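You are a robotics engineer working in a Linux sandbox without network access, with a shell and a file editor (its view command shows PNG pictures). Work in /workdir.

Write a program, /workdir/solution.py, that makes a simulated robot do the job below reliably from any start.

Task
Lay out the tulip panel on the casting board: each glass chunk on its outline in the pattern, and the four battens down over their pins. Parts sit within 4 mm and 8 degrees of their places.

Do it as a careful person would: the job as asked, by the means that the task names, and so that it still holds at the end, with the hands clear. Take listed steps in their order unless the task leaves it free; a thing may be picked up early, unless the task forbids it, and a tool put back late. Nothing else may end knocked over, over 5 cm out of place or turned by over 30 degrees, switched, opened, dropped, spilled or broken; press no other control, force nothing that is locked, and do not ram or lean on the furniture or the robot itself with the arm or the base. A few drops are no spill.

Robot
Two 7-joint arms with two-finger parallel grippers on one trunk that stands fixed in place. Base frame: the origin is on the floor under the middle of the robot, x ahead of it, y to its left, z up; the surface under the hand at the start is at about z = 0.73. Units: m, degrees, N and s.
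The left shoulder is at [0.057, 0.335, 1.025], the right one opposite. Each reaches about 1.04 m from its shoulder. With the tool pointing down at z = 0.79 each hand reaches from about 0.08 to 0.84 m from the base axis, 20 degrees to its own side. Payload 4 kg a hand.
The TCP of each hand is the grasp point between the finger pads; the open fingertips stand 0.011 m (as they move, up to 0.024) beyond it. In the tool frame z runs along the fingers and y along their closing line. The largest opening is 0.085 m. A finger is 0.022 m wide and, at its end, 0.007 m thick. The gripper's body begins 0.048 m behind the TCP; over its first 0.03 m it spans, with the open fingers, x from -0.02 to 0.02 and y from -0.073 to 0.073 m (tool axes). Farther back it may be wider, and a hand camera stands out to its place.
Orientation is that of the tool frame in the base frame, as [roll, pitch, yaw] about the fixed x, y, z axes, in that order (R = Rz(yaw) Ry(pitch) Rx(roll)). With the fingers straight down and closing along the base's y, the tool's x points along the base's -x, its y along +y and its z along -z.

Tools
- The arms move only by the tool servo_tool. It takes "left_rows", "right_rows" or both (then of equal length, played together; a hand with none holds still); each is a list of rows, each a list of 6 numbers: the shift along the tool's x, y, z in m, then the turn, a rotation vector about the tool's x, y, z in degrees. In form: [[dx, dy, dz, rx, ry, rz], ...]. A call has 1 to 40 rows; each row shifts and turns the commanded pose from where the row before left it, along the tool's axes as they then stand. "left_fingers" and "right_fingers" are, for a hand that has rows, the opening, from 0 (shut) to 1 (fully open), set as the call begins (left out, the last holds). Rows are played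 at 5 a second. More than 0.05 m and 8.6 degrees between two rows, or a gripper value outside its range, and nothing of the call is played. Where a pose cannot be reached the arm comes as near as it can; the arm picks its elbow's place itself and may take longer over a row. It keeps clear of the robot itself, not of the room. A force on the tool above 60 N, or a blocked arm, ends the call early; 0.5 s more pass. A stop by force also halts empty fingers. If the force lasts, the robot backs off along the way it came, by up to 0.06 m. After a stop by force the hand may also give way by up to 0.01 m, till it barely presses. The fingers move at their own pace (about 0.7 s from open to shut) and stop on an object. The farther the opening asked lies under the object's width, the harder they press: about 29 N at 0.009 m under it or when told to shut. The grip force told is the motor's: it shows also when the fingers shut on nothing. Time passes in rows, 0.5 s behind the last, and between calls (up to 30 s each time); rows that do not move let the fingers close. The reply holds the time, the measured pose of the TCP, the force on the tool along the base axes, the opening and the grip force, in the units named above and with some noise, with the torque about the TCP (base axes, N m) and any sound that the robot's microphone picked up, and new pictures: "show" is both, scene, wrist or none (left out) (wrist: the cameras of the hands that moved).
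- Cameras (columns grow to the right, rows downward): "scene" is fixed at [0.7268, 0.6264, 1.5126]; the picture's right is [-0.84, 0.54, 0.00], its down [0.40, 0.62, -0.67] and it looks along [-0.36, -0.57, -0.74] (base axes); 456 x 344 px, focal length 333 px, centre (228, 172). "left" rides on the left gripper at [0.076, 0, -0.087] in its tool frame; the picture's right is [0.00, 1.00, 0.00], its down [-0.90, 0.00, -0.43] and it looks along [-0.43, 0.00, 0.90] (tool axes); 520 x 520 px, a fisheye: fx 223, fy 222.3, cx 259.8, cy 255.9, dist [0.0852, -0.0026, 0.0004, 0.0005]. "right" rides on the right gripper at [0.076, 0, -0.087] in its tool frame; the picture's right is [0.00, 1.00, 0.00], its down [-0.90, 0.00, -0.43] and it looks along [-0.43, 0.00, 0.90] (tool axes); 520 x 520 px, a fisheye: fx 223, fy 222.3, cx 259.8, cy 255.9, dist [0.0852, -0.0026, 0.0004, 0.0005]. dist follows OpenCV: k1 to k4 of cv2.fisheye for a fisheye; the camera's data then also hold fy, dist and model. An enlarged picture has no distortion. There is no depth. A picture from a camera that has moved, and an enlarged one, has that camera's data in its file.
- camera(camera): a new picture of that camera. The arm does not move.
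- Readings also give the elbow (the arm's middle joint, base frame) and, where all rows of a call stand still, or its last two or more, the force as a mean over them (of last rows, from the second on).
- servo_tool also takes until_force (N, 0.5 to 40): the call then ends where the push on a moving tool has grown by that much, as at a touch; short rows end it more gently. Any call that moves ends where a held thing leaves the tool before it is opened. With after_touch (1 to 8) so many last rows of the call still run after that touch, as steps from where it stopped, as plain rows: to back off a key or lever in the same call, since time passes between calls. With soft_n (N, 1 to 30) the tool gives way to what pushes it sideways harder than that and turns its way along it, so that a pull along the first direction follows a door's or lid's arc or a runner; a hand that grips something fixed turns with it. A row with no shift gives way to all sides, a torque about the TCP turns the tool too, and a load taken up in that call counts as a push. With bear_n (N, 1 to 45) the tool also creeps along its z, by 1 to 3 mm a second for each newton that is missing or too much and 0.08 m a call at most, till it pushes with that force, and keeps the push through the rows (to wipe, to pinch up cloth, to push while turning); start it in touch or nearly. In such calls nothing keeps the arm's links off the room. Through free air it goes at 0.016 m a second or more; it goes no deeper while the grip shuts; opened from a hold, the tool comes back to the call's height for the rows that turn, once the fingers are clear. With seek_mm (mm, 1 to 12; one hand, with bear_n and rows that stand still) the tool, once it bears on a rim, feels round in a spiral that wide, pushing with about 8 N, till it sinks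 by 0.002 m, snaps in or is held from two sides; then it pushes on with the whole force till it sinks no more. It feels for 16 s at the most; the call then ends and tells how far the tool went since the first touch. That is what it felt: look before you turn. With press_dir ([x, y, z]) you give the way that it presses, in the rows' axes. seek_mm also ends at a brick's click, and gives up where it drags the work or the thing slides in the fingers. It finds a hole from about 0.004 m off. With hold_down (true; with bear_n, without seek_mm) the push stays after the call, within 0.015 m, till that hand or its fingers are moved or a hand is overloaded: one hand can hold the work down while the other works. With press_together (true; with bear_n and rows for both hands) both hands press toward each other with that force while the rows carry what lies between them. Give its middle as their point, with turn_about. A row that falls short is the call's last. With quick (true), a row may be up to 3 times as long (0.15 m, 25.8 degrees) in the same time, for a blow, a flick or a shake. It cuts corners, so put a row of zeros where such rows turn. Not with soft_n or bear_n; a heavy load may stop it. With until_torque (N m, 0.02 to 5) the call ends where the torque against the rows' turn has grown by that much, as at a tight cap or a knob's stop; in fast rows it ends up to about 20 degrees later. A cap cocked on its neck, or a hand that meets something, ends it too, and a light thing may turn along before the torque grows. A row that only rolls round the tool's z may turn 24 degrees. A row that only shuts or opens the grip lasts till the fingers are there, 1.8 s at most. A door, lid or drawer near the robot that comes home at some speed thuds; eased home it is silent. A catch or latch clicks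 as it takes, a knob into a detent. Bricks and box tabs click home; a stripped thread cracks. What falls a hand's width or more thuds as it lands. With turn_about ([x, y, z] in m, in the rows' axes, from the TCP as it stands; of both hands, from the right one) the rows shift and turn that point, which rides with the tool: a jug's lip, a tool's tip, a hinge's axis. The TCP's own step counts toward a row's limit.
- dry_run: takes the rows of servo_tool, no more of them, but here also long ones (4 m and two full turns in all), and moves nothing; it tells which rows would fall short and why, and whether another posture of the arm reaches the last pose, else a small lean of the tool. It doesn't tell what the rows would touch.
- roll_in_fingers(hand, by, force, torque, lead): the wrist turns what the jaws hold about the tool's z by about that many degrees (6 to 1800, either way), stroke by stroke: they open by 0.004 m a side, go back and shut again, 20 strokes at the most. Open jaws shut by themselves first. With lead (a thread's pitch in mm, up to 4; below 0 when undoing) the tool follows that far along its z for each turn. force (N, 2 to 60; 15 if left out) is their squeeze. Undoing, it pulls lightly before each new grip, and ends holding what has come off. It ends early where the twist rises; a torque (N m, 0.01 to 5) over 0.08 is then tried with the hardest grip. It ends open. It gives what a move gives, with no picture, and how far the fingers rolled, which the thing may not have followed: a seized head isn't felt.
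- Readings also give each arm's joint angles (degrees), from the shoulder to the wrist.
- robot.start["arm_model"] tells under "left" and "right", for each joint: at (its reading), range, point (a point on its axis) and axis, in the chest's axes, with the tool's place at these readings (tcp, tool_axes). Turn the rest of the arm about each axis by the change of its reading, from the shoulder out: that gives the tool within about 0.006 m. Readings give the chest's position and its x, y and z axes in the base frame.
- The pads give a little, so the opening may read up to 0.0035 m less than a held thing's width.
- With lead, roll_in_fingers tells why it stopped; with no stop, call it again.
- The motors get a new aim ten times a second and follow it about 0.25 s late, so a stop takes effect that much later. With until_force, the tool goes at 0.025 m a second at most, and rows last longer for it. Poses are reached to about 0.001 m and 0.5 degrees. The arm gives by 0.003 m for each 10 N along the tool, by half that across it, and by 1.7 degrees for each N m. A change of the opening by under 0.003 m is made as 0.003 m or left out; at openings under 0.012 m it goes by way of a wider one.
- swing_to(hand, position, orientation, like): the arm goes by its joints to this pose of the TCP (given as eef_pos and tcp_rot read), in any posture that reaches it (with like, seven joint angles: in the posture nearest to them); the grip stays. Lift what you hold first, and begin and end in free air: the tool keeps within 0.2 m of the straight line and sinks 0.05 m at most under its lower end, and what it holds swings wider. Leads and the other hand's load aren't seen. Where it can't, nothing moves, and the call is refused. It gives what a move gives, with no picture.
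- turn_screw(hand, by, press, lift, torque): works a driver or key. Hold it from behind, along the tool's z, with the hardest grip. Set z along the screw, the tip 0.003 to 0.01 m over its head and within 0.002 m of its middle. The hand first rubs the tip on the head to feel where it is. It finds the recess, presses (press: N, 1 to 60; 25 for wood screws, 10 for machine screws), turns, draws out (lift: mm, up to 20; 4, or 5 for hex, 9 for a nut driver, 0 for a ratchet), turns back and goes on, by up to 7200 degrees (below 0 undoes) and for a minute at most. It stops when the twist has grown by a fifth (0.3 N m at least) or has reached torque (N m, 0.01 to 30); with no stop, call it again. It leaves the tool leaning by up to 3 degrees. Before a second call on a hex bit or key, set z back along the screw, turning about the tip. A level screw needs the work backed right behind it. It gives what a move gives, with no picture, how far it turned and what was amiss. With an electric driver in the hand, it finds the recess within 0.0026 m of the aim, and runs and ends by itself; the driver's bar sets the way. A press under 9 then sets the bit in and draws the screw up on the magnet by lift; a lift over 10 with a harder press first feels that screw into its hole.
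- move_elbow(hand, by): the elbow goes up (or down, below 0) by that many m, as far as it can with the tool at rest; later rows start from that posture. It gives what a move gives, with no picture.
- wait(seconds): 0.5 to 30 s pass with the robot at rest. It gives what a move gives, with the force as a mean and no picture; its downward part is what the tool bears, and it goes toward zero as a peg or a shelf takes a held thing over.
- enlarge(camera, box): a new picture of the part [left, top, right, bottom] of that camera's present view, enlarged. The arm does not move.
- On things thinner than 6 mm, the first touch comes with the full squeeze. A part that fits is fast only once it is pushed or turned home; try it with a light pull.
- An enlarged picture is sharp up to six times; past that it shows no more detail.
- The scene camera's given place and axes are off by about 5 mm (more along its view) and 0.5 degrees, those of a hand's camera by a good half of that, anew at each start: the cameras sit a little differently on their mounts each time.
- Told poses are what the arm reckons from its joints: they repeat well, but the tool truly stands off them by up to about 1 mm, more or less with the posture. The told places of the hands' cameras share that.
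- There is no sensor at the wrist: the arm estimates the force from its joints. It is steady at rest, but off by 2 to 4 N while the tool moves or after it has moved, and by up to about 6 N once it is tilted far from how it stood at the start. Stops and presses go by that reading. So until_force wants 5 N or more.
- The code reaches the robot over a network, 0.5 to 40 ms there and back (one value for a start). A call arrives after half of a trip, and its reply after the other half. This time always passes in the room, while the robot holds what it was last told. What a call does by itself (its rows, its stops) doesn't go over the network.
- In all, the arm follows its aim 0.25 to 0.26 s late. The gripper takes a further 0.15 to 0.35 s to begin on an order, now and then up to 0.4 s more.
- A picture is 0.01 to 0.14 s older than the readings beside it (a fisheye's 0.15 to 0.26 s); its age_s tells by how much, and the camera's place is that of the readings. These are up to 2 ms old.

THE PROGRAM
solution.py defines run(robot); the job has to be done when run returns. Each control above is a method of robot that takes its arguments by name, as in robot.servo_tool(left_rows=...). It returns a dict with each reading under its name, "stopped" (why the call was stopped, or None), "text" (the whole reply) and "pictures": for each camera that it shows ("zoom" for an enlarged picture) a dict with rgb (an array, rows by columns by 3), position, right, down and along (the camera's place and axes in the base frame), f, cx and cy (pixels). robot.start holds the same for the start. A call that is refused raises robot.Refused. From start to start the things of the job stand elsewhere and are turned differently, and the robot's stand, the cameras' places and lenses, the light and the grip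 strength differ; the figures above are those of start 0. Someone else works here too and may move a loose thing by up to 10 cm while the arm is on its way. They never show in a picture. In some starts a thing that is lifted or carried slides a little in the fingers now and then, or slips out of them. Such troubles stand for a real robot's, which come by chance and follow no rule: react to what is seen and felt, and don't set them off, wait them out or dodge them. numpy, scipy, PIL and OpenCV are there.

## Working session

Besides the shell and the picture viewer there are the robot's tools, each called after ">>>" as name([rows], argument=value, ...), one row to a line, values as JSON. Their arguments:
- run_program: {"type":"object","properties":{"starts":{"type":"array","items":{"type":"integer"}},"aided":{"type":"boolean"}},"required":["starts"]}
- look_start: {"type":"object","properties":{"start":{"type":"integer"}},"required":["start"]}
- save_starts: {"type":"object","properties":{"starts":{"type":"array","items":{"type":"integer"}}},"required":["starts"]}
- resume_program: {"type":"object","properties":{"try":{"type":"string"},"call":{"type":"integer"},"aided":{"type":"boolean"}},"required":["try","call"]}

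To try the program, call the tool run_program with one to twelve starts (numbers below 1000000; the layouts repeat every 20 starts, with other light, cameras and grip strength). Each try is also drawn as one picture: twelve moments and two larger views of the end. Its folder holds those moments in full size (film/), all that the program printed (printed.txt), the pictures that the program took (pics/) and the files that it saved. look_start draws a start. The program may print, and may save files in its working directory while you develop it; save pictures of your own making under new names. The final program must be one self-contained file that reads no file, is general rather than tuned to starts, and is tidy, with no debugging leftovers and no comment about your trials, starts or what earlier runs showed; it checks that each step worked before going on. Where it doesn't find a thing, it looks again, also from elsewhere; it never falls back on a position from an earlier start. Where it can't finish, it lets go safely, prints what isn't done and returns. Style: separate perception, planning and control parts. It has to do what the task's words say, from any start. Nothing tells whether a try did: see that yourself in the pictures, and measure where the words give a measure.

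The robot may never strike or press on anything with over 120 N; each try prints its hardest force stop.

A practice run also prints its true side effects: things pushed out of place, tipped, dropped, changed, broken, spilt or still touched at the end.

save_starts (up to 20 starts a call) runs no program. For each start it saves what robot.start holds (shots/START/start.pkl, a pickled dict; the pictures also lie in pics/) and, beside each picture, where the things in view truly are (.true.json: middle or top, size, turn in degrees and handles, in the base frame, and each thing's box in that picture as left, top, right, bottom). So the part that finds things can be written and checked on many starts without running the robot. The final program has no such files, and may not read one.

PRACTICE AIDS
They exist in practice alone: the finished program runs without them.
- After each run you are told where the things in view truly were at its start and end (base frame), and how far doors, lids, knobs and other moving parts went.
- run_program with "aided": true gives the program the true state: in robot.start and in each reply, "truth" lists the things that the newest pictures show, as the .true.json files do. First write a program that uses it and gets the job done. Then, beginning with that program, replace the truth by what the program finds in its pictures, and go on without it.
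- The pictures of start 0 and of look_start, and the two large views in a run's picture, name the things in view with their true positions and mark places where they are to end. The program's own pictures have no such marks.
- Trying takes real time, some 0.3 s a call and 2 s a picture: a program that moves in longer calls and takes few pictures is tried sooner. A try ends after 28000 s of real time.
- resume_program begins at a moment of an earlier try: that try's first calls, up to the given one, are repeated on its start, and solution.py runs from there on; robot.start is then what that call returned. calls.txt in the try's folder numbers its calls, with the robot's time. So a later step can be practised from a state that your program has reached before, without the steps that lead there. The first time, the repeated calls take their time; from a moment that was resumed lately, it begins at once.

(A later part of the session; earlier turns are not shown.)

View /workdir/view/a.png

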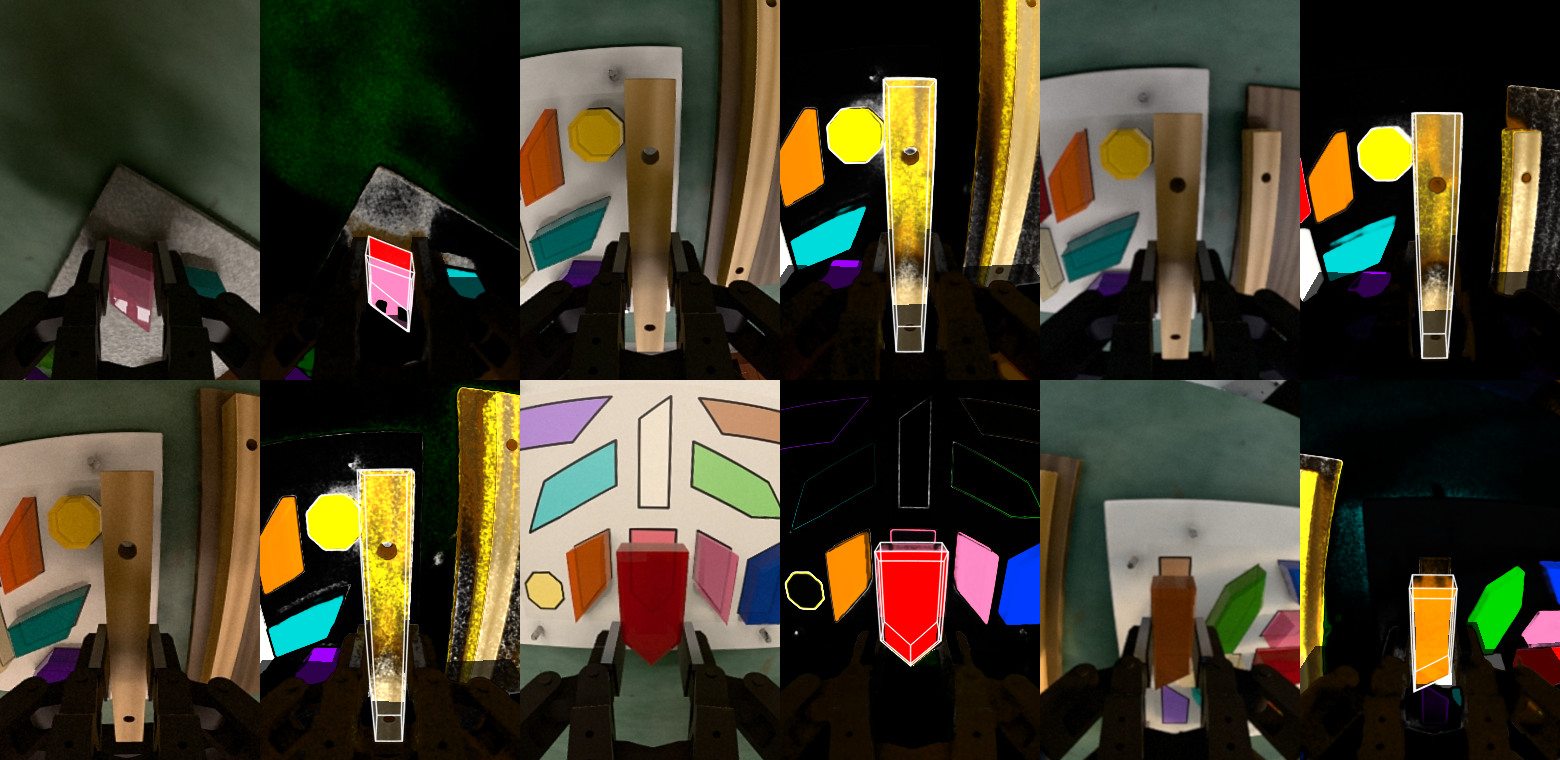

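```bash
cd /workdir; ls; ls src dev runs; wc -l src/*.py
```

```text
dev
pics
runs
shots
solution.py
src
start0
view
dev:
__pycache__
ba.pkl
ba.py
builds
cal.pkl
col.pkl
collect.py
ev.py
ex.py
found.pkl
g1.py
geo.py
hand2.pkl
hand_items.pkl
hand_res.pkl
kin.py
lib.py
mk.sh
mont.py
o1.py
odd.sh
pins.py
settle_new.pkl
settle_new2.pkl
settle_old.pkl
sol.py
src_v1
t1.py
t2.py
t3.py
t4.py
t_bias.py
t_board.py
t_board2.py
t_cal.py
t_col.py
t_conv.py
t_find.py
t_flip.py
t_graze.py
t_hand.py
t_hand2.py
t_hand3.py
t_off.py
t_plan.py
t_settle.py
t_study.py
t_survey.py
tile.py
wrap.py

runs:
002_start4
003_start0
004_start0
005_start0
006_start0
007_start0
008_start0
008_start3
009_start22
009_start24
009_start25
009_start30
009_start31
009_start33
009_start35
009_start37
010_start6
011_start0
011_start1
012_start0
013_start0
014_start0
015_start43
015_start45
015_start48
015_start50
015_start53
015_start55
016_start23
016_start64
017_start28
017_start65
017_start70
017_start75
018_start62
018_start66
018_start67
018_start69
018_start71
018_start72
018_start73
018_start75
019_start74
019_start76
019_start77
019_start78
019_start79
019_start80
019_start81
019_start90

src:
a_model.py
b_view.py
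c_parts.py
c_plate.py
c_track.py
d_motion.py
e_plan.py
f_control.py
g_job.py
  320 src/a_model.py
  177 src/b_view.py
  282 src/c_parts.py
  105 src/c_plate.py
  100 src/c_track.py
  116 src/d_motion.py
  288 src/e_plan.py
  186 src/f_control.py
  349 src/g_job.py
 1923 total
```

```bash
cd /workdir; cat src/g_job.py
```

```text
# ======================================================================================
# The job
# ======================================================================================

GOOD, FAIR, ALLOWED = (2.5 * MM, 4.5 * DEG), (3.3 * MM, 6.5 * DEG), (4 * MM, 8 * DEG)
MOST_TRIES = 8
SURVEY_REACH = 0.24
LONG_SIDES, ENDS = np.array([(90, -90), (0, 180)]) * DEG


@contextmanager
def reported():
    """Tell of a trouble and carry on."""
    try:
        yield
    except Trouble as trouble:
        print(f"Trouble: {trouble}.")


class Job:
    """Lays out the panel: looks, plans one move, makes it, and checks it."""

    def __init__(self, robot):
        self.robot = robot
        self.hands = {name: Hand(robot, name) for name in HANDS}
        self.chains = {name: hand.chain for name, hand in self.hands.items()}
        self.bench = Bench()
        self.bearer = None  # The hand whose camera took the last bearing on the board.

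    def use(self, name):
        """The named hand, with the other one out of its way."""
        for other in self.hands.values():
            if other.name != name:
                other.rest()
        return self.hands[name]

    def hand_for(self, point):
        """The hand on the point's side; near the middle, the one that is already at work there."""
        return self.use(min(self.hands.values(), key=lambda hand: (
            -hand.side * point[1] + 0.8 * min(np.linalg.norm(hand.tool[:3, 3] - point), 0.6))).name)

    # ---- Looking

    def look(self, hand, half_size=None):
        view = hand.look(half_size)
        view.board = self.bench.board
        return view

    def look_at(self, hand, target, headings, distance, half_size):
        """Views of the target from those of the headings that the arm can take."""
        views, headings = [], list(headings)
        while headings:
            heading = min(headings, key=lambda h: abs(wrapped(h - hand.heading)))
            headings.remove(heading)
            tool = viewpoint(hand.chain, target, heading, distance)
            if tool is not None:
                with reported():
                    hand.travel(tool, FULL_OPENING if hand.part is None else None)
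                    views.append(self.look(hand, half_size))
        return views

    def board_guesses(self, hand):
        """Where the board may be: where it was, then where its print is made out from high up."""
        yield self.bench.board
        for x, y, heading in (*self.bench.board[:2, 3], 180), (0.45, -0.1, 90), (0.45, 0.1, -90):
            for view in self.look_at(hand, np.array([x, y, TABLE_Z]), [heading * DEG], 0.34, 190):
                yield search_board(view)

    def calibrate(self, hand):
        """Learn how the hand's camera sits and what it takes for white, from views of the board."""
        bench = self.bench
        for guess in self.board_guesses(hand):
            sightings = []
            for heading in np.array([45, 135, -135, -45]) * DEG * hand.side:
                aside = 40 * MM * np.array([np.cos(2 * heading + 1), np.sin(3 * heading), 0])
                for view in self.look_at(hand, guess[:3, 3] + aside, [heading], 0.24, 165):
                    board = bench.sight_board(guess, [view], WIDE_TRACK, FREE)
                    if board is None:
                        board = bench.sight_board(search_board(view), [view], WIDE_TRACK, FREE)
                    if board is not None:
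                        sightings.append((view, board))
            if len(sightings) >= 3 and (fit := fit_mount(*zip(*sightings))):
                hand.camera.mount, bench.board = fit
                whites = [paper_white(view, bench.board) for view, _ in sightings]
                hand.camera.white = np.median(whites, axis=0)
                return
        raise Trouble("the casting board was not found")

    def take_bearing(self, hand, views, guess=None, reaches=NEAR_TRACK, unsure=None):
        """Bring the board's pose up to date from these views; whether they showed it."""
        if len(views) < 2:
            return False
        guess = self.bench.board if guess is None else guess
        board = self.bench.sight_board(guess, views, reaches, unsure=unsure)
        if board is not None:
            self.bench.move_board(board)
            self.bearer = hand
        for view in views:
            view.board = self.bench.board
        return board is not None

    def look_over_board(self, hand, sides=LONG_SIDES):
        """Views of the whole board from these sides, with a new bearing taken from them."""
        for guess in self.board_guesses(hand):
            views = self.look_at(hand, guess[:3, 3], yaw_of(guess) + sides, 0.26, 140)
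            for reaches in NEAR_TRACK, WIDE_TRACK:
                if self.take_bearing(hand, views, guess, reaches):
                    return views
        raise Trouble("the casting board was not found")

    def inspect(self):
        """Measure the board anew, and all that lies on it."""
        hand = self.hand_for(self.bench.board[:3, 3])
        views = self.look_over_board(hand, np.r_[LONG_SIDES, ENDS])
        self.bench.revise(views, self.bench.board[:3, 3], 0.16)

    def survey(self, centre):
        """Look over a stretch of the table from three sides, also for the missing parts."""
        centre = np.r_[centre[:2], LEVELS[1]]
        hand = self.hand_for(centre)
        views = self.look_at(hand, centre, np.array([60, 180, -60]) * DEG, 0.31, 140)
        if is_over(self.bench.board, centre) and not self.take_bearing(hand, views):
            self.inspect()
        if len(views) > 1:
            self.bench.revise(views, centre, 0.7 * SURVEY_REACH)
            for part in self.bench.parts:
                if not part.is_there:
                    self.bench.locate(part, views, centre, SURVEY_REACH)

    def search(self, part):
        """Survey where the part was last seen, then farther and farther off, till it is found."""
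        near = self.bench.board[:3, 3] if part.lies is None else part.centre
        spots = level_grid((0.32, -0.48), (0.7, 0.5), 0.24, LEVELS[1]).reshape(-1, 3)
        for centre in [near, *sorted(spots, key=lambda spot: np.linalg.norm(spot - near))]:
            self.survey(centre)
            if part.is_there:
                return
        part.tries = MOST_TRIES
        raise Trouble(f"the {part.kind.name} was not found")

    def measure(self, part):
        """Look closely at where the part should be, and at its neighbours; whether it is there.

        Views from both long sides do if it plainly lies flat; else its ends are viewed, too.
        """
        kind, centre = part.kind, part.centre
        is_on_board = is_over(self.bench.board, centre)
        lengthwise = part.lies[:3, :3] @ kind.lengthwise
        distance = (0.19 if is_on_board else 0.16) + 0.55 * kind.radius
        half_size = 140 if is_on_board or kind.is_batten else 115
        hand, views = self.hand_for(centre), []
        for sides in LONG_SIDES, ENDS:
            headings = np.arctan2(lengthwise[1], lengthwise[0]) + sides
            views += self.look_at(hand, centre, headings, distance, half_size)
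            if len(views) > 1:
                if is_on_board and not self.take_bearing(hand, views, unsure=part):
                    self.look_over_board(hand)
                score = self.bench.locate(part, views, centre, 0.06 + kind.radius)
                if part.is_there and np.linalg.norm(part.centre - centre) > 30 * MM:
                    return False
                if score > PLAINLY_THERE and kind.tilt(part.lies) < DEG:
                    break
        if len(views) > 1:
            self.bench.revise(views, centre, 0.09, but=part)
        return len(views) > 1 and part.is_there

    def study(self, part):
        """Measure the part closely, wherever it may have got to."""
        for _ in range(4):
            if part.lies is not None and self.measure(part):
                return
            if not part.is_there:
                self.search(part)
        raise Trouble(f"the {part.kind.name} could not be measured")

    # ---- Moving parts

    def planner(self, part):
        return Planner(part.kind, self.bench.obstacles(part), self.bench.board, self.chains)

    def pick(self, part, grip):
        """Take the part. If a look from above or at the grip leaves a doubt, measure it again."""
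        kind, lies = part.kind, part.lies
        hand, hover = self.use(grip.hand), backed(lies @ grip.hold, HOVER)
        hand.travel(hover, grip.opening)
        if self.bench.shows_unmoved(part, self.look(hand, None if kind.is_batten else 130)):
            hand.take(part, grip, lies)
            if is_held_as_meant(kind, self.look(hand)):
                return
            self.set_down(hand, grip.opening)
            hand.back_off(HOVER)
        self.study(part)
        if not kind.is_near(part.lies, lies, 2 * MM, 3 * DEG):
            raise Trouble(f"the {kind.name} is no longer where it was")
        self.use(grip.hand).travel(hover, grip.opening)
        hand.take(part, grip, lies)

    def hand_over(self, move):
        """Pass the part from one hand to the other, which takes it by two other faces."""
        giver, taker = self.hands[move.take.hand], self.hands[move.put.hand]
        giver.travel(move.meeting @ giver.grip.hold)
        opening = move.put.width + 2 * MOST_SPARE
        taker.travel(backed(giver.held_pose @ move.put.hold, STAND_OFF), opening)
        taker.take(giver.part, replace(move.put, opening=opening), giver.held_pose)
        giver.let_go(move.take.width + 2 * MOST_SPARE)
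        giver.back_off(STAND_OFF)
        giver.rest()

    def set_down(self, hand, opening):
        """Let go; the part is then taken to lie where the hand had it."""
        hand.part.lies, hand.part.is_there = hand.held_pose, True
        hand.let_go(opening)

    def hover_over_board(self, hand, place):
        """Bring the load over a place on the board, and see that neither of them has shifted."""
        hand.travel(self.bench.board @ place @ hand.grip.hold)
        view, kind = self.look(hand), hand.part.kind
        if kind.is_batten:
            hand.grip = replace(hand.grip, hold=pose(-slide_in_hand(kind, view)) @ hand.grip.hold)
        if not self.bench.shows_board_unmoved(view):
            self.look_over_board(hand)
            if hand.part is None:
                raise Trouble(f"the {kind.name} was lost on the way")
            hand.travel(self.bench.board @ place @ hand.grip.hold)

    def put_home(self, hand, place, opening):
        """Lower the load onto its place on the board; a batten has to go down over its pins."""
        kind = hand.part.kind
        self.hover_over_board(hand, place)
        goal = self.bench.board @ place
        if kind.is_batten:
            outward = unit((goal - self.bench.board)[:3, 3] * (1, 1, 0))
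            hand.lower(goal, 2.5 * MM * outward, SEATING_FORCE)
            if hand.height_above(goal) > PIN_HEIGHT / 2:
                hand.seek()
        else:
            hand.lower(goal)
        if hand.height_above(goal) > PIN_HEIGHT / 2:
            raise Trouble(f"the {kind.name} would not go down in its place")
        self.set_down(hand, opening)

    def put_aside(self, hand, move):
        hand.travel(move.goal @ hand.grip.hold)
        hand.lower(move.goal)
        self.set_down(hand, move.put.opening)

    def empty_hands(self):
        """Put down whatever a hand still holds: at a free spot, or else where it came from."""
        for name, hand in self.hands.items():
            if hand.part is not None:
                self.use(name).rise()
                planner, upright = self.planner(hand.part), hand.part.kind.rests[:1]
                goals = planner.parking(self.bench.level_spots, hand.tool[:3, 3], upright)
                self.put_aside(hand, planner.putting_down(hand.grip, goals)
                               or Move(hand.grip, hand.grip, hand.part.lies))

    def plan(self, part):
        """A move of the part home, or else to where that is easier; and whether it gets home."""
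        planner, kind = self.planner(part), part.kind
        homes = planner.free(self.bench.homes(kind), -2 * MM)
        if move := planner.move(part.lies, homes):
            return move, True
        if len(homes) or is_over(self.bench.board, part.centre):
            on_sides = [rest for rest in kind.rests if abs(rest[2, 2]) < 0.5]
            for rests in kind.rests[:1], on_sides * (kind.tilt(part.lies) > 120 * DEG):
                goals = planner.parking(self.bench.level_spots, MEETING_PLACE, rests)
                if move := planner.move(part.lies, goals):
                    return move, False
        part.passed_over += 1
        raise Trouble(f"no way was found to move the {kind.name}")

    def lay(self, part):
        """Make one move with the part, and check it if that was to bring it home."""
        self.study(part)
        if self.is_done(part):
            return
        move, goes_home = self.plan(part)
        place, hand = inverse(self.bench.board) @ move.goal, self.hands[move.put.hand]
        if part.kind.is_batten and goes_home and self.bearer is not hand:
            self.look_over_board(self.use(hand.name))
        self.pick(part, move.take)
        if move.meeting is not None:
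            self.hand_over(move)
        if goes_home:
            self.put_home(hand, place, move.put.opening)
            self.study(part)
        else:
            self.put_aside(hand, move)

    # ---- The whole

    def prepare(self):
        self.bench.board = search_board(View(self.robot.start["pictures"]["scene"], Camera()))
        for name in HANDS[::-1]:
            self.calibrate(self.use(name))
            self.survey(self.bench.board[:3, 3] + (0, 0.3 * self.hands[name].side, 0))

    def is_done(self, part):
        return self.bench.is_home(part, *(GOOD if part.tries < 3 else FAIR))

    def next_part(self, kinds):
        """A missing part comes first, since it may lie in the way; then the kinds in order."""
        due = [part for part in self.bench.parts if part.tries < MOST_TRIES
               and (not part.is_there or part.kind in kinds and not self.is_done(part))]
        return min(due, default=None, key=lambda part: (
            part.is_there and (1 + part.kind.is_batten), part.passed_over,
            kinds.index(part.kind) if part.is_there else 0))

    def attend_to(self, part):
        """Lay the part, or find it if it is missing. After a trouble, look round that spot."""
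        part.tries += 1
        try:
            self.empty_hands()
            (self.lay if part.is_there else self.study)(part)
        except Trouble as trouble:
            print(f"Trouble: {trouble}.")
            spot = min((hand.tool[:3, 3] for hand in self.hands.values()), key=lambda at: at[2])
            with reported():
                self.empty_hands()
                self.survey(spot)

    def lay_all(self, kinds):
        """Work till an inspection of the board finds nothing more to do."""
        while self.next_part(kinds) is not None:
            while (part := self.next_part(kinds)) is not None:
                self.attend_to(part)
            with reported():
                self.empty_hands()
                self.inspect()

    def withdraw(self):
        with reported():
            self.empty_hands()
        for hand in self.hands.values():
            with reported():
                hand.rest()


def run(robot):
    job = Job(robot)
    with reported():
        job.prepare()
        job.lay_all(CHUNKS)
        job.lay_all(CHUNKS + BATTENS)
    job.withdraw()
    left = [part.kind.name for part in job.bench.parts if not job.bench.is_home(part, *ALLOWED)]
    print(f"Not done: {', '.join(left)}." if left else "The panel is laid out.")
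```

```bash
cd /workdir; cat src/e_plan.py src/f_control.py
```

```text
# ---- Ways to hold a part --------------------------------------------------------------

WIDEST_HOLD = 50 * MM
GRIP_DEPTHS = np.array([6, 8, 10, 13, 16, 20]) * MM
LEAST_PATCH, FULL_PATCH = 60 * MM ** 2, 280 * MM ** 2


def overlap(a, b):
    """The area that two convex sets of plane points share, and its corners."""
    area, corners = cv2.intersectConvexConvex(*(cv2.convexHull(np.float32(p / MM)) for p in (a, b)))
    return (area * MM ** 2, corners[:, 0] * MM) if area > 1 else (0.0, np.zeros((1, 2)))


def holds_from(kind, faces, tool):
    """Holds on two opposite faces with the tool turned this way: (pose, width, cost) each."""
    solid = kind.solid
    width = solid.offsets[faces].sum()
    on_face = np.abs(solid.corners @ solid.normals[faces].T - solid.offsets[faces]) < 1e-6
    area, common = overlap(*(solid.corners[on] @ tool[:3, [0, 2]] for on in on_face.T))
    if area < LEAST_PATCH:
        return
    pad = rectangle(PAD_WIDTH, PAD_LENGTH) - (0, PAD_LENGTH / 2)
    across = solid.offsets[faces] @ (0.5, -0.5)
    for along in np.arange(-7, 8) * max(kind.radius / 10, 4 * MM):
        first_touch = overlap(common, rectangle(PAD_WIDTH, 1) + (along, 0))[1][:, 1].min()
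        for tip in first_touch + GRIP_DEPTHS:
            area, patch = overlap(common, pad + (along, tip))
            if area > LEAST_PATCH:
                lever = np.linalg.norm(patch.mean(0)) / (0.5 * kind.radius)
                cost = 3 * max(0, 1 - area / FULL_PATCH) ** 2 + lever ** 2
                yield tool @ pose((along, across, tip - tip_reach(width))), width, cost


@cache
def holds_of(kind):
    """All sound holds on a part: the tool's poses in its frame, the widths and the costs."""
    normals, found = kind.solid.normals, []
    pairs = [list(faces) for faces in permutations(range(len(normals)), 2)
             if normals[faces[0]] @ normals[faces[1]] < -0.999
             and kind.solid.offsets[list(faces)].sum() < WIDEST_HOLD]
    for faces in pairs:
        closing = normals[faces[0]] - normals[faces[1]]
        square_on = kind.lengthwise if 0 in faces else UP
        tool = frame((0, 0, 0), np.cross(closing, square_on), closing)
        for pitch in np.arange(0, 360, 15) * DEG:
            found += holds_from(kind, faces, tool @ pose(rotvec=(0, pitch, 0)))
    holds, widths, costs = map(np.array, zip(*found))
    roomy = gap([(PALM, holds)], [(kind.solid, pose())]) > 5 * MM
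    return holds[roomy], widths[roomy], costs[roomy]


# ---- Moves ----------------------------------------------------------------------------

LEAST_SPARE, MOST_SPARE = 1.25 * MM, 7 * MM
MOST_LEAN = 52 * DEG
HOVER = 72 * MM
STAND_OFF = 140 * MM
MEETING_PLACE = np.array([0.45, 0, TABLE_Z + 0.11])


@dataclass
class Grip:
    """A hand's hold on a part, and how far its fingers open round it."""
    hand: str
    hold: np.ndarray
    width: float
    opening: float


@dataclass
class Move:
    """How a part is taken and put down; `meeting` is its pose if it changes hands on the way."""
    take: Grip
    put: Grip
    goal: np.ndarray
    meeting: np.ndarray = None


def backed(tools, distance):
    return tools @ pose((0, 0, -distance))


def strain(chain, tools):
    """What it costs an arm to lean and to stretch to these tool poses."""
    lean = np.arccos(np.clip(-tools[..., 2, 2], -1, 1))
    far = np.linalg.norm(tools[..., :2, 3] - chain.shoulder[:2], axis=-1)
    is_possible = (lean < MOST_LEAN) & chain.may_reach(tools)
    return np.where(is_possible, (lean / (25 * DEG)) ** 2 + far, np.inf)


def crowding(room, least, ample):
    return np.where(room > least, np.maximum(0, 1 - room / ample) ** 2, np.inf)


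def ranked(costs, most):
    """The indices of the least of the finite costs, the least first."""
    order = np.argsort(costs, axis=None)[:min(np.isfinite(costs).sum(), most)]
    return np.array(np.unravel_index(order, costs.shape))


def cheapest(costs, surcharge, build, batch_size=250, most=4000):
    """What `build` makes of the cheapest option that it accepts; None if it accepts none.

    Options are indices into `costs`. The `surcharge` is dear to work out, so it is asked for in
    batches and only as long as an option may still win.
    """
    options = ranked(costs, most)
    least, best = np.inf, None
    for first in range(0, options.shape[1], batch_size):
        batch = tuple(options[:, first:first + batch_size])
        if costs[batch][0] >= least:
            break
        totals = costs[batch] + surcharge(*batch)
        for i in np.argsort(totals):
            built = build(*(index[i] for index in batch)) if totals[i] < least else None
            if built is not None:
                least, best = totals[i], built
    return best


class Planner:
    """Plans the moves of one part among the other parts, which are (solid, pose) pairs."""

    def __init__(self, kind, parts, board, chains):
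        self.kind, self.board, self.chains = kind, board, chains
        self.parts, self.things = parts, parts + pins(board)
        self.holds, self.widths, self.costs = holds_of(kind)
        self.out_of_reach = set()

    def free(self, goals, margin, things=()):
        """Those of the goals at which the part would be clear of the others and of these things."""
        room = gap([(self.kind.solid, goals)], [*self.parts, *things])
        return goals[np.broadcast_to(room > margin, len(goals))]

    def parking(self, spots, near, rests):
        """Free poses for the part, lying in one of these ways on the spots nearest to a point."""
        spots = sorted(spots, key=lambda spot: np.linalg.norm(spot[:3, 3] - near))
        turns = pose(rotvec=np.arange(0, 360, 30)[:, None] * DEG * UP)
        goals = [spot @ turn @ rest for spot, turn, rest in product(spots, turns, rests)]
        return self.free(np.reshape(goals, (-1, 4, 4)), 12 * MM, [(BOARD, self.board)])[:48]

    def floors(self, lies=None):
        """What may be under the fingers. A tilted part lies across an edge, which it bridges."""
        under = pose(UP * (TABLE_Z + TRAY_HEIGHT))
        if lies is not None:
            normals = self.kind.solid.normals @ lies[:3, :3].T
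            face = normals[:, 2].argmin()
            if normals[face, 2] > -np.cos(4 * DEG):
                side = np.cross(normals[face], UP)
                under = frame(lies[:3, 3] + normals[face] * self.kind.solid.offsets[face],
                              side, np.cross(side, normals[face]))
        return [(SLAB, pose(UP * TABLE_Z)), (SLAB, under), (BOARD, self.board)]

    def fit_in(self, tools, widths, floors, least):
        """What the lack of room round and under the hand costs, and the room round it."""
        spots = tools[..., :3, 3].reshape(-1, 3)
        near = [(solid, lies) for solid, lies in self.things
                if solid.distance(carry(inverse(lies), spots)) < 0.1]
        room = gap(gripper(tools, widths), near)
        spare = np.clip(room / 2, LEAST_SPARE, MOST_SPARE)
        above = gap(gripper(tools, widths) + gripper(tools, widths + 2 * spare, ()), floors)
        return (8 * crowding(room, least, 6 * MM) + 1.5 * crowding(above, 2 * MM, 5.5 * MM)), room

    def taking(self, lies, index):
        """The cost of taking the part by these holds, and how far the fingers open for that."""
        widths = self.widths[index]
        cost, room = self.fit_in(lies @ self.holds[index], widths, self.floors(lies), MM)
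        return (cost + 3 * crowding(room, MM, 14 * MM),
                widths + 2 * np.clip(room / 2, LEAST_SPARE, MOST_SPARE))

    def putting(self, tools, widths):
        """The cost of letting the part go at these tool poses, and how far the fingers open."""
        cost, room = self.fit_in(tools, widths, self.floors(), 0)
        return cost, widths + 2 * np.clip(room / 2 - 2 * MM, LEAST_SPARE, 4 * MM)

    def grip_to_take(self, hand, lies, index):
        return Grip(hand, self.holds[index], self.widths[index], float(self.taking(lies, index)[1]))

    def grip_to_put(self, hand, goal, index):
        hold, width = self.holds[index], self.widths[index]
        return Grip(hand, hold, width, float(self.putting(goal @ hold, width)[1]))

    def reaches(self, hand, *stops):
        """Whether the arm gets to each of the (tool pose, distance) stops from that far back."""
        for tool, distance in stops:
            key = (hand, distance, *(tool[:3] * (10, 10, 10, 20)).round().ravel())
            way = backed(tool, distance), tool, shifted(tool, UP * HOVER)
            if key in self.out_of_reach or self.chains[hand].posture_for(*way) is None:
                self.out_of_reach.add(key)
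                return False
        return True

    def move(self, lies, goals):
        """The best move of the part from where it lies to one of the goals; or None."""
        move = self.one_handed(lies, goals)
        if move is None and self.kind.tilt(lies) > 30 * DEG:
            return self.two_handed(lies, goals)
        return move

    def one_handed(self, lies, goals):
        """The best move that one hand can make alone; or None."""
        turns = 0.1 * angle_between(lies, goals)[:, None]
        costs = self.costs + turns + [strain(self.chains[hand], lies @ self.holds)
                                      + strain(self.chains[hand], goals[:, None] @ self.holds)
                                      for hand in HANDS]

        def surcharge(_, goal, index):
            return (self.taking(lies, index)[0]
                    + self.putting(goals[goal] @ self.holds[index], self.widths[index])[0])

        def build(side, goal, index):
            hand, goal, hold = HANDS[side], goals[goal], self.holds[index]
            if self.reaches(hand, (lies @ hold, HOVER), (goal @ hold, 0)):
                return Move(self.grip_to_take(hand, lies, index),
                            self.grip_to_put(hand, goal, index), goal)
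            return None

        return cheapest(costs, surcharge, build)

    def putting_down(self, grip, goals):
        """The best move of a part that is already held to one of the goals; or None."""
        tools = goals @ grip.hold

        def surcharge(goal):
            return self.putting(tools[goal], np.full(len(goal), grip.width))[0]

        def build(goal):
            if self.reaches(grip.hand, (tools[goal], 0)):
                opening = float(self.putting(tools[goal], grip.width)[1])
                return Move(grip, replace(grip, opening=opening), goals[goal])
            return None

        return cheapest(strain(self.chains[grip.hand], tools), surcharge, build)

    def two_handed(self, lies, goals):
        """The best move in which the part is turned over by changing hands in the air; or None."""
        for giver, taker in sorted((HANDS, HANDS[::-1]), key=lambda hands: np.linalg.norm(
                self.chains[hands[0]].shoulder - lies[:3, 3])):
            taking = self.costs + strain(self.chains[giver], lies @ self.holds)
            putting = self.costs + strain(self.chains[taker], goals[:, None] @ self.holds)
            (first,), (goal, second) = ranked(taking, 1500), ranked(putting, 1500)
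            if len(first) and len(second):
                costs = np.add.outer(
                    taking[first] + self.taking(lies, first)[0], putting[goal, second]
                    + self.putting(goals[goal] @ self.holds[second], self.widths[second])[0])
                move = self._hand_over(lies, (giver, first), (taker, second), goals[goal], costs)
                if move is not None:
                    return move
        return None

    def _hand_over(self, lies, giving, taking, goals, costs):
        """The cheapest pair of the two hands' holds in which they keep clear of each other."""
        (giver, first), (taker, second) = giving, taking
        a, b = self.holds[first, None], self.holds[None, second]
        lengthwise = np.cross(a[..., :3, 1], b[..., :3, 1])
        apart, wrists_apart = (((backed(a, back)[..., :3, 3] - backed(b, back)[..., :3, 3])
                                * lengthwise).sum(-1) for back in (0, 0.1))
        promising = (np.abs(apart) > PAD_WIDTH + 4 * MM) & (wrists_apart * np.sign(apart) > 40 * MM)

        def hand(index):
            return gripper(self.holds[index], self.widths[index] + 2 * MOST_SPARE)

        def surcharge(i, j):
            return 3 * crowding(gap(hand(first[i]), hand(second[j])), 3 * MM, 8 * MM)

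        def build(i, j):
            take, put = self.holds[first[i]], self.holds[second[j]]
            if (self.reaches(giver, (lies @ take, HOVER))
                    and self.reaches(taker, (goals[j] @ put, 0))):
                for meeting in meetings(lies, take, put, giver):
                    if (self.reaches(giver, (meeting @ take, STAND_OFF))
                            and self.reaches(taker, (meeting @ put, STAND_OFF))):
                        return Move(self.grip_to_take(giver, lies, first[i]),
                                    self.grip_to_put(taker, goals[j], second[j]), goals[j], meeting)
            return None

        return cheapest(np.where(promising, costs, np.inf), surcharge, build, most=20000)


def meetings(lies, take, put, giver):
    """Poses of a part in the air at which the two hands lean alike, each from its own side."""
    held = frame((0, 0, 0), take[:3, 2] - put[:3, 2], take[:3, 2] + put[:3, 2])
    inward = -1 if giver == "left" else 1
    for share, angle in product((0.4, 0.7, 1), np.array([0, 30, -30, 60, -60]) * DEG):
        place = MEETING_PLACE + (1 - share) * (lies[:3, 3] - MEETING_PLACE) * (1, 1, 0)
        yield frame(place, (np.sin(angle), inward * np.cos(angle), 0), -UP) @ inverse(held)


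# ======================================================================================
# Control
# ======================================================================================

SAFE_Z = TABLE_Z + 60 * MM
SWING_Z = TABLE_Z + 0.22
TOUCH_FORCE, SEATING_FORCE = 8, 14


class Trouble(Exception):
    """A step did not go as planned. The job answers by looking again and planning anew."""


class Hand:
    """One arm with its gripper and its camera."""

    def __init__(self, robot, name):
        self.robot, self.name = robot, name
        start = robot.start
        chest = frame(start["chest position"], *start["chest axes"][:2])
        self.chain = Chain(start["arm_model"][name], chest)
        self.camera = Camera()
        self.side = 1 if name == "left" else -1
        self.part = self.grip = None  # What the hand holds, and how.
        self._read(start)

    def _read(self, reply):
        turn = Rotation.from_euler("xyz", reply[f"{self.name}_tcp_rot"], degrees=True)
        self.tool = pose(reply[f"{self.name}_eef_pos"], turn.as_rotvec())
        self.joints = np.radians(reply[f"{self.name}_joint angles"])
        self.width = reply[f"{self.name}_grip_width"]
        if self.part is not None and self.width < self.grip.width - 5 * MM:
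            part, self.part = self.part, None
            part.lies = laid_flat(part.kind, self.held_pose, LEVELS[1:2])
            raise Trouble(f"the {part.kind.name} slipped out of the fingers")

    def _call(self, control, **arguments):
        try:
            reply = control(**arguments)
        except self.robot.Refused as refusal:
            raise Trouble(f"a move of the {self.name} arm was refused: {refusal}") from None
        self._read(reply)
        return reply["stopped"]

    @property
    def heading(self):
        return heading_and_lean(self.tool)[0]

    @property
    def held_pose(self):
        return self.tool @ inverse(self.grip.hold)

    def load(self, tools):
        """What the hand holds, as a list of (solid, pose), with the tool at these poses."""
        return [(self.part.kind.solid, tools @ inverse(self.grip.hold))] if self.part else []

    def lifted(self, tools):
        """The tool poses, raised till the hand and its load clear all that lies on the table."""
        pieces = gripper(tools, self.width) + gripper(tools, 0.0, ()) + self.load(tools)
        return shifted(tools, np.maximum(0, SAFE_Z - lowest(pieces))[..., None] * UP)

    def is_at(self, goal, within=3 * MM):
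        return (np.linalg.norm(goal[:3, 3] - self.tool[:3, 3]) < within
                and angle_between(goal, self.tool) < 2 * DEG)

    # ---- Through free air

    def play(self, path, opening=None, **options):
        """Send the tool along the poses; gives the reason if the robot stopped early."""
        steps = inverse(np.array([self.tool, *path[:-1]])) @ path
        rows = np.hstack([steps[:, :3, 3], rotvec_of(steps) / DEG]).round(6).tolist()
        if opening is not None:
            options[f"{self.name}_fingers"] = float(np.clip(opening / FULL_OPENING, 0, 1))
        for first in range(0, len(rows), 40):
            options[f"{self.name}_rows"] = rows[first:first + 40]
            if stopped := self._call(self.robot.servo_tool, **options):
                return stopped
        return None

    def open_to(self, opening):
        self.play([self.tool], opening)

    def rise(self):
        top = self.lifted(self.tool)
        if not self.is_at(top):
            self.play(route(self.tool, top, 15 * MM))

    def back_off(self, distance):
        self.play(route(self.tool, backed(self.tool, distance), 15 * MM))

    def travel(self, goal, opening=None):
        """Rise clear of the work and go to the goal, or to the lowest safe place above it."""
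        self.rise()
        goal = self.lifted(goal)
        for is_last_try in False, False, True:
            path, _ = self.chain.way_to(self.joints, self.tool, goal)
            if path is None or is_last_try:
                self._swing_towards(goal)
                path = route(self.tool, goal)
            stopped = self.play([*self.lifted(path), goal], opening)
            if self.is_at(goal):
                return
            if stopped and "force" in stopped:
                break
        raise Trouble(f"the {self.name} hand did not get there: {stopped}")

    def _swing_towards(self, goal):
        """Rise, and take an easy posture above the goal, or as near to that as there is one."""
        height = SWING_Z + (0 if self.part is None else self.part.kind.radius / 2)
        start = shifted(self.tool, UP * max(0, height - self.tool[2, 3]))
        above = shifted(goal, UP * max(0, height - goal[2, 3]))
        for share in 0, 0.3, 0.6, 1:
            end = shifted(above, share * (self.chain.easy_tool - above)[:3, 3] * (1, 1, 0))
            posture = self.chain.posture_for(goal, end)
            if posture is not None:
                self.play(route(self.tool, start))
                turn = Rotation.from_matrix(end[:3, :3]).as_euler("xyz", degrees=True)
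                self._call(self.robot.swing_to, hand=self.name, position=end[:3, 3].tolist(),
                           orientation=turn.tolist(), like=np.degrees(posture).tolist())
                return
        raise Trouble(f"the {self.name} hand can't get there")

    def rest(self):
        """Withdraw to the arm's own side, clear of the work and of the other arm."""
        place = np.array([0.38, 0.52 * self.side, TABLE_Z + 0.3])
        if np.linalg.norm(self.tool[:3, 3] - place) > 30 * MM:
            heading = self.heading if abs(self.heading) > 60 * DEG else np.pi
            self.travel(pose(place, UP * heading) @ POINTING_DOWN)

    # ---- By feel

    def take(self, part, grip, lies):
        """From straight behind it, feel the way to the grip on the part, and shut the fingers."""
        tool = lies @ grip.hold
        distance = np.linalg.norm(tool[:3, 3] - self.tool[:3, 3])
        path = route_by(self.tool, (backed(tool, 0.7 * distance), 10 * MM),
                        (tool, 4 * MM), (tool, MM))
        self.play(path, until_force=TOUCH_FORCE)
        if self.is_at(tool, 2 * MM):
            self.open_to(0)
            if -4 * MM < self.width - grip.width < 2 * MM:
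                missed = (inverse(tool) @ self.tool)[:3, 3] * (1, 0, 1)
                self.part, self.grip = part, replace(grip, hold=grip.hold @ pose(missed))
                part.is_there = False
                return
            self.open_to(grip.opening)
        self.back_off(distance)
        raise Trouble(f"the {self.name} hand did not get hold of the {part.kind.name}")

    def height_above(self, goal):
        return self.held_pose[2, 3] - goal[2, 3]

    def lower(self, goal, aside=np.zeros(3), force=TOUCH_FORCE):
        """Feel down till the load bears. Till just above the pins it keeps `aside` of its goal."""
        tool = goal @ self.grip.hold
        above, below = (shifted(tool, UP * height) for height in (PIN_HEIGHT + 4 * MM, -4 * MM))
        path = route_by(self.tool, (self.lifted(shifted(tool, aside)), 10 * MM),
                        (shifted(above, aside), 5 * MM), (above, 2 * MM), (above, MM),
                        (below, 1.6 * MM))
        self.play(path, until_force=force)

    def seek(self):
        """Feel round, while bearing down, till the load sinks over its pins."""
        down = (-self.tool[2, :3]).tolist()
        self.play([self.tool], bear_n=SEATING_FORCE, seek_mm=5, press_dir=down)

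    def let_go(self, opening):
        part, self.part = self.part, None
        self.open_to(opening)
        return part

    # ---- The camera

    def look(self, half_size=None):
        """A new picture: the middle of the camera's view enlarged, or all of it."""
        if half_size is None:
            picture = self.robot.camera(camera=self.name)["pictures"][self.name]
        else:
            part = [260 - half_size, 256 - half_size, 260 + half_size, 256 + half_size]
            picture = self.robot.enlarge(camera=self.name, box=part)["pictures"]["zoom"]
        # Moves go by the tool's told pose, so the camera's place is reckoned from that as well.
        picture = {**picture, "position": (self.tool @ CAMERA_ON_TOOL)[:3, 3]}
        hand = gripper(self.tool, self.width, [PALM])
        return View(picture, self.camera, hand, self.load(self.tool))
```

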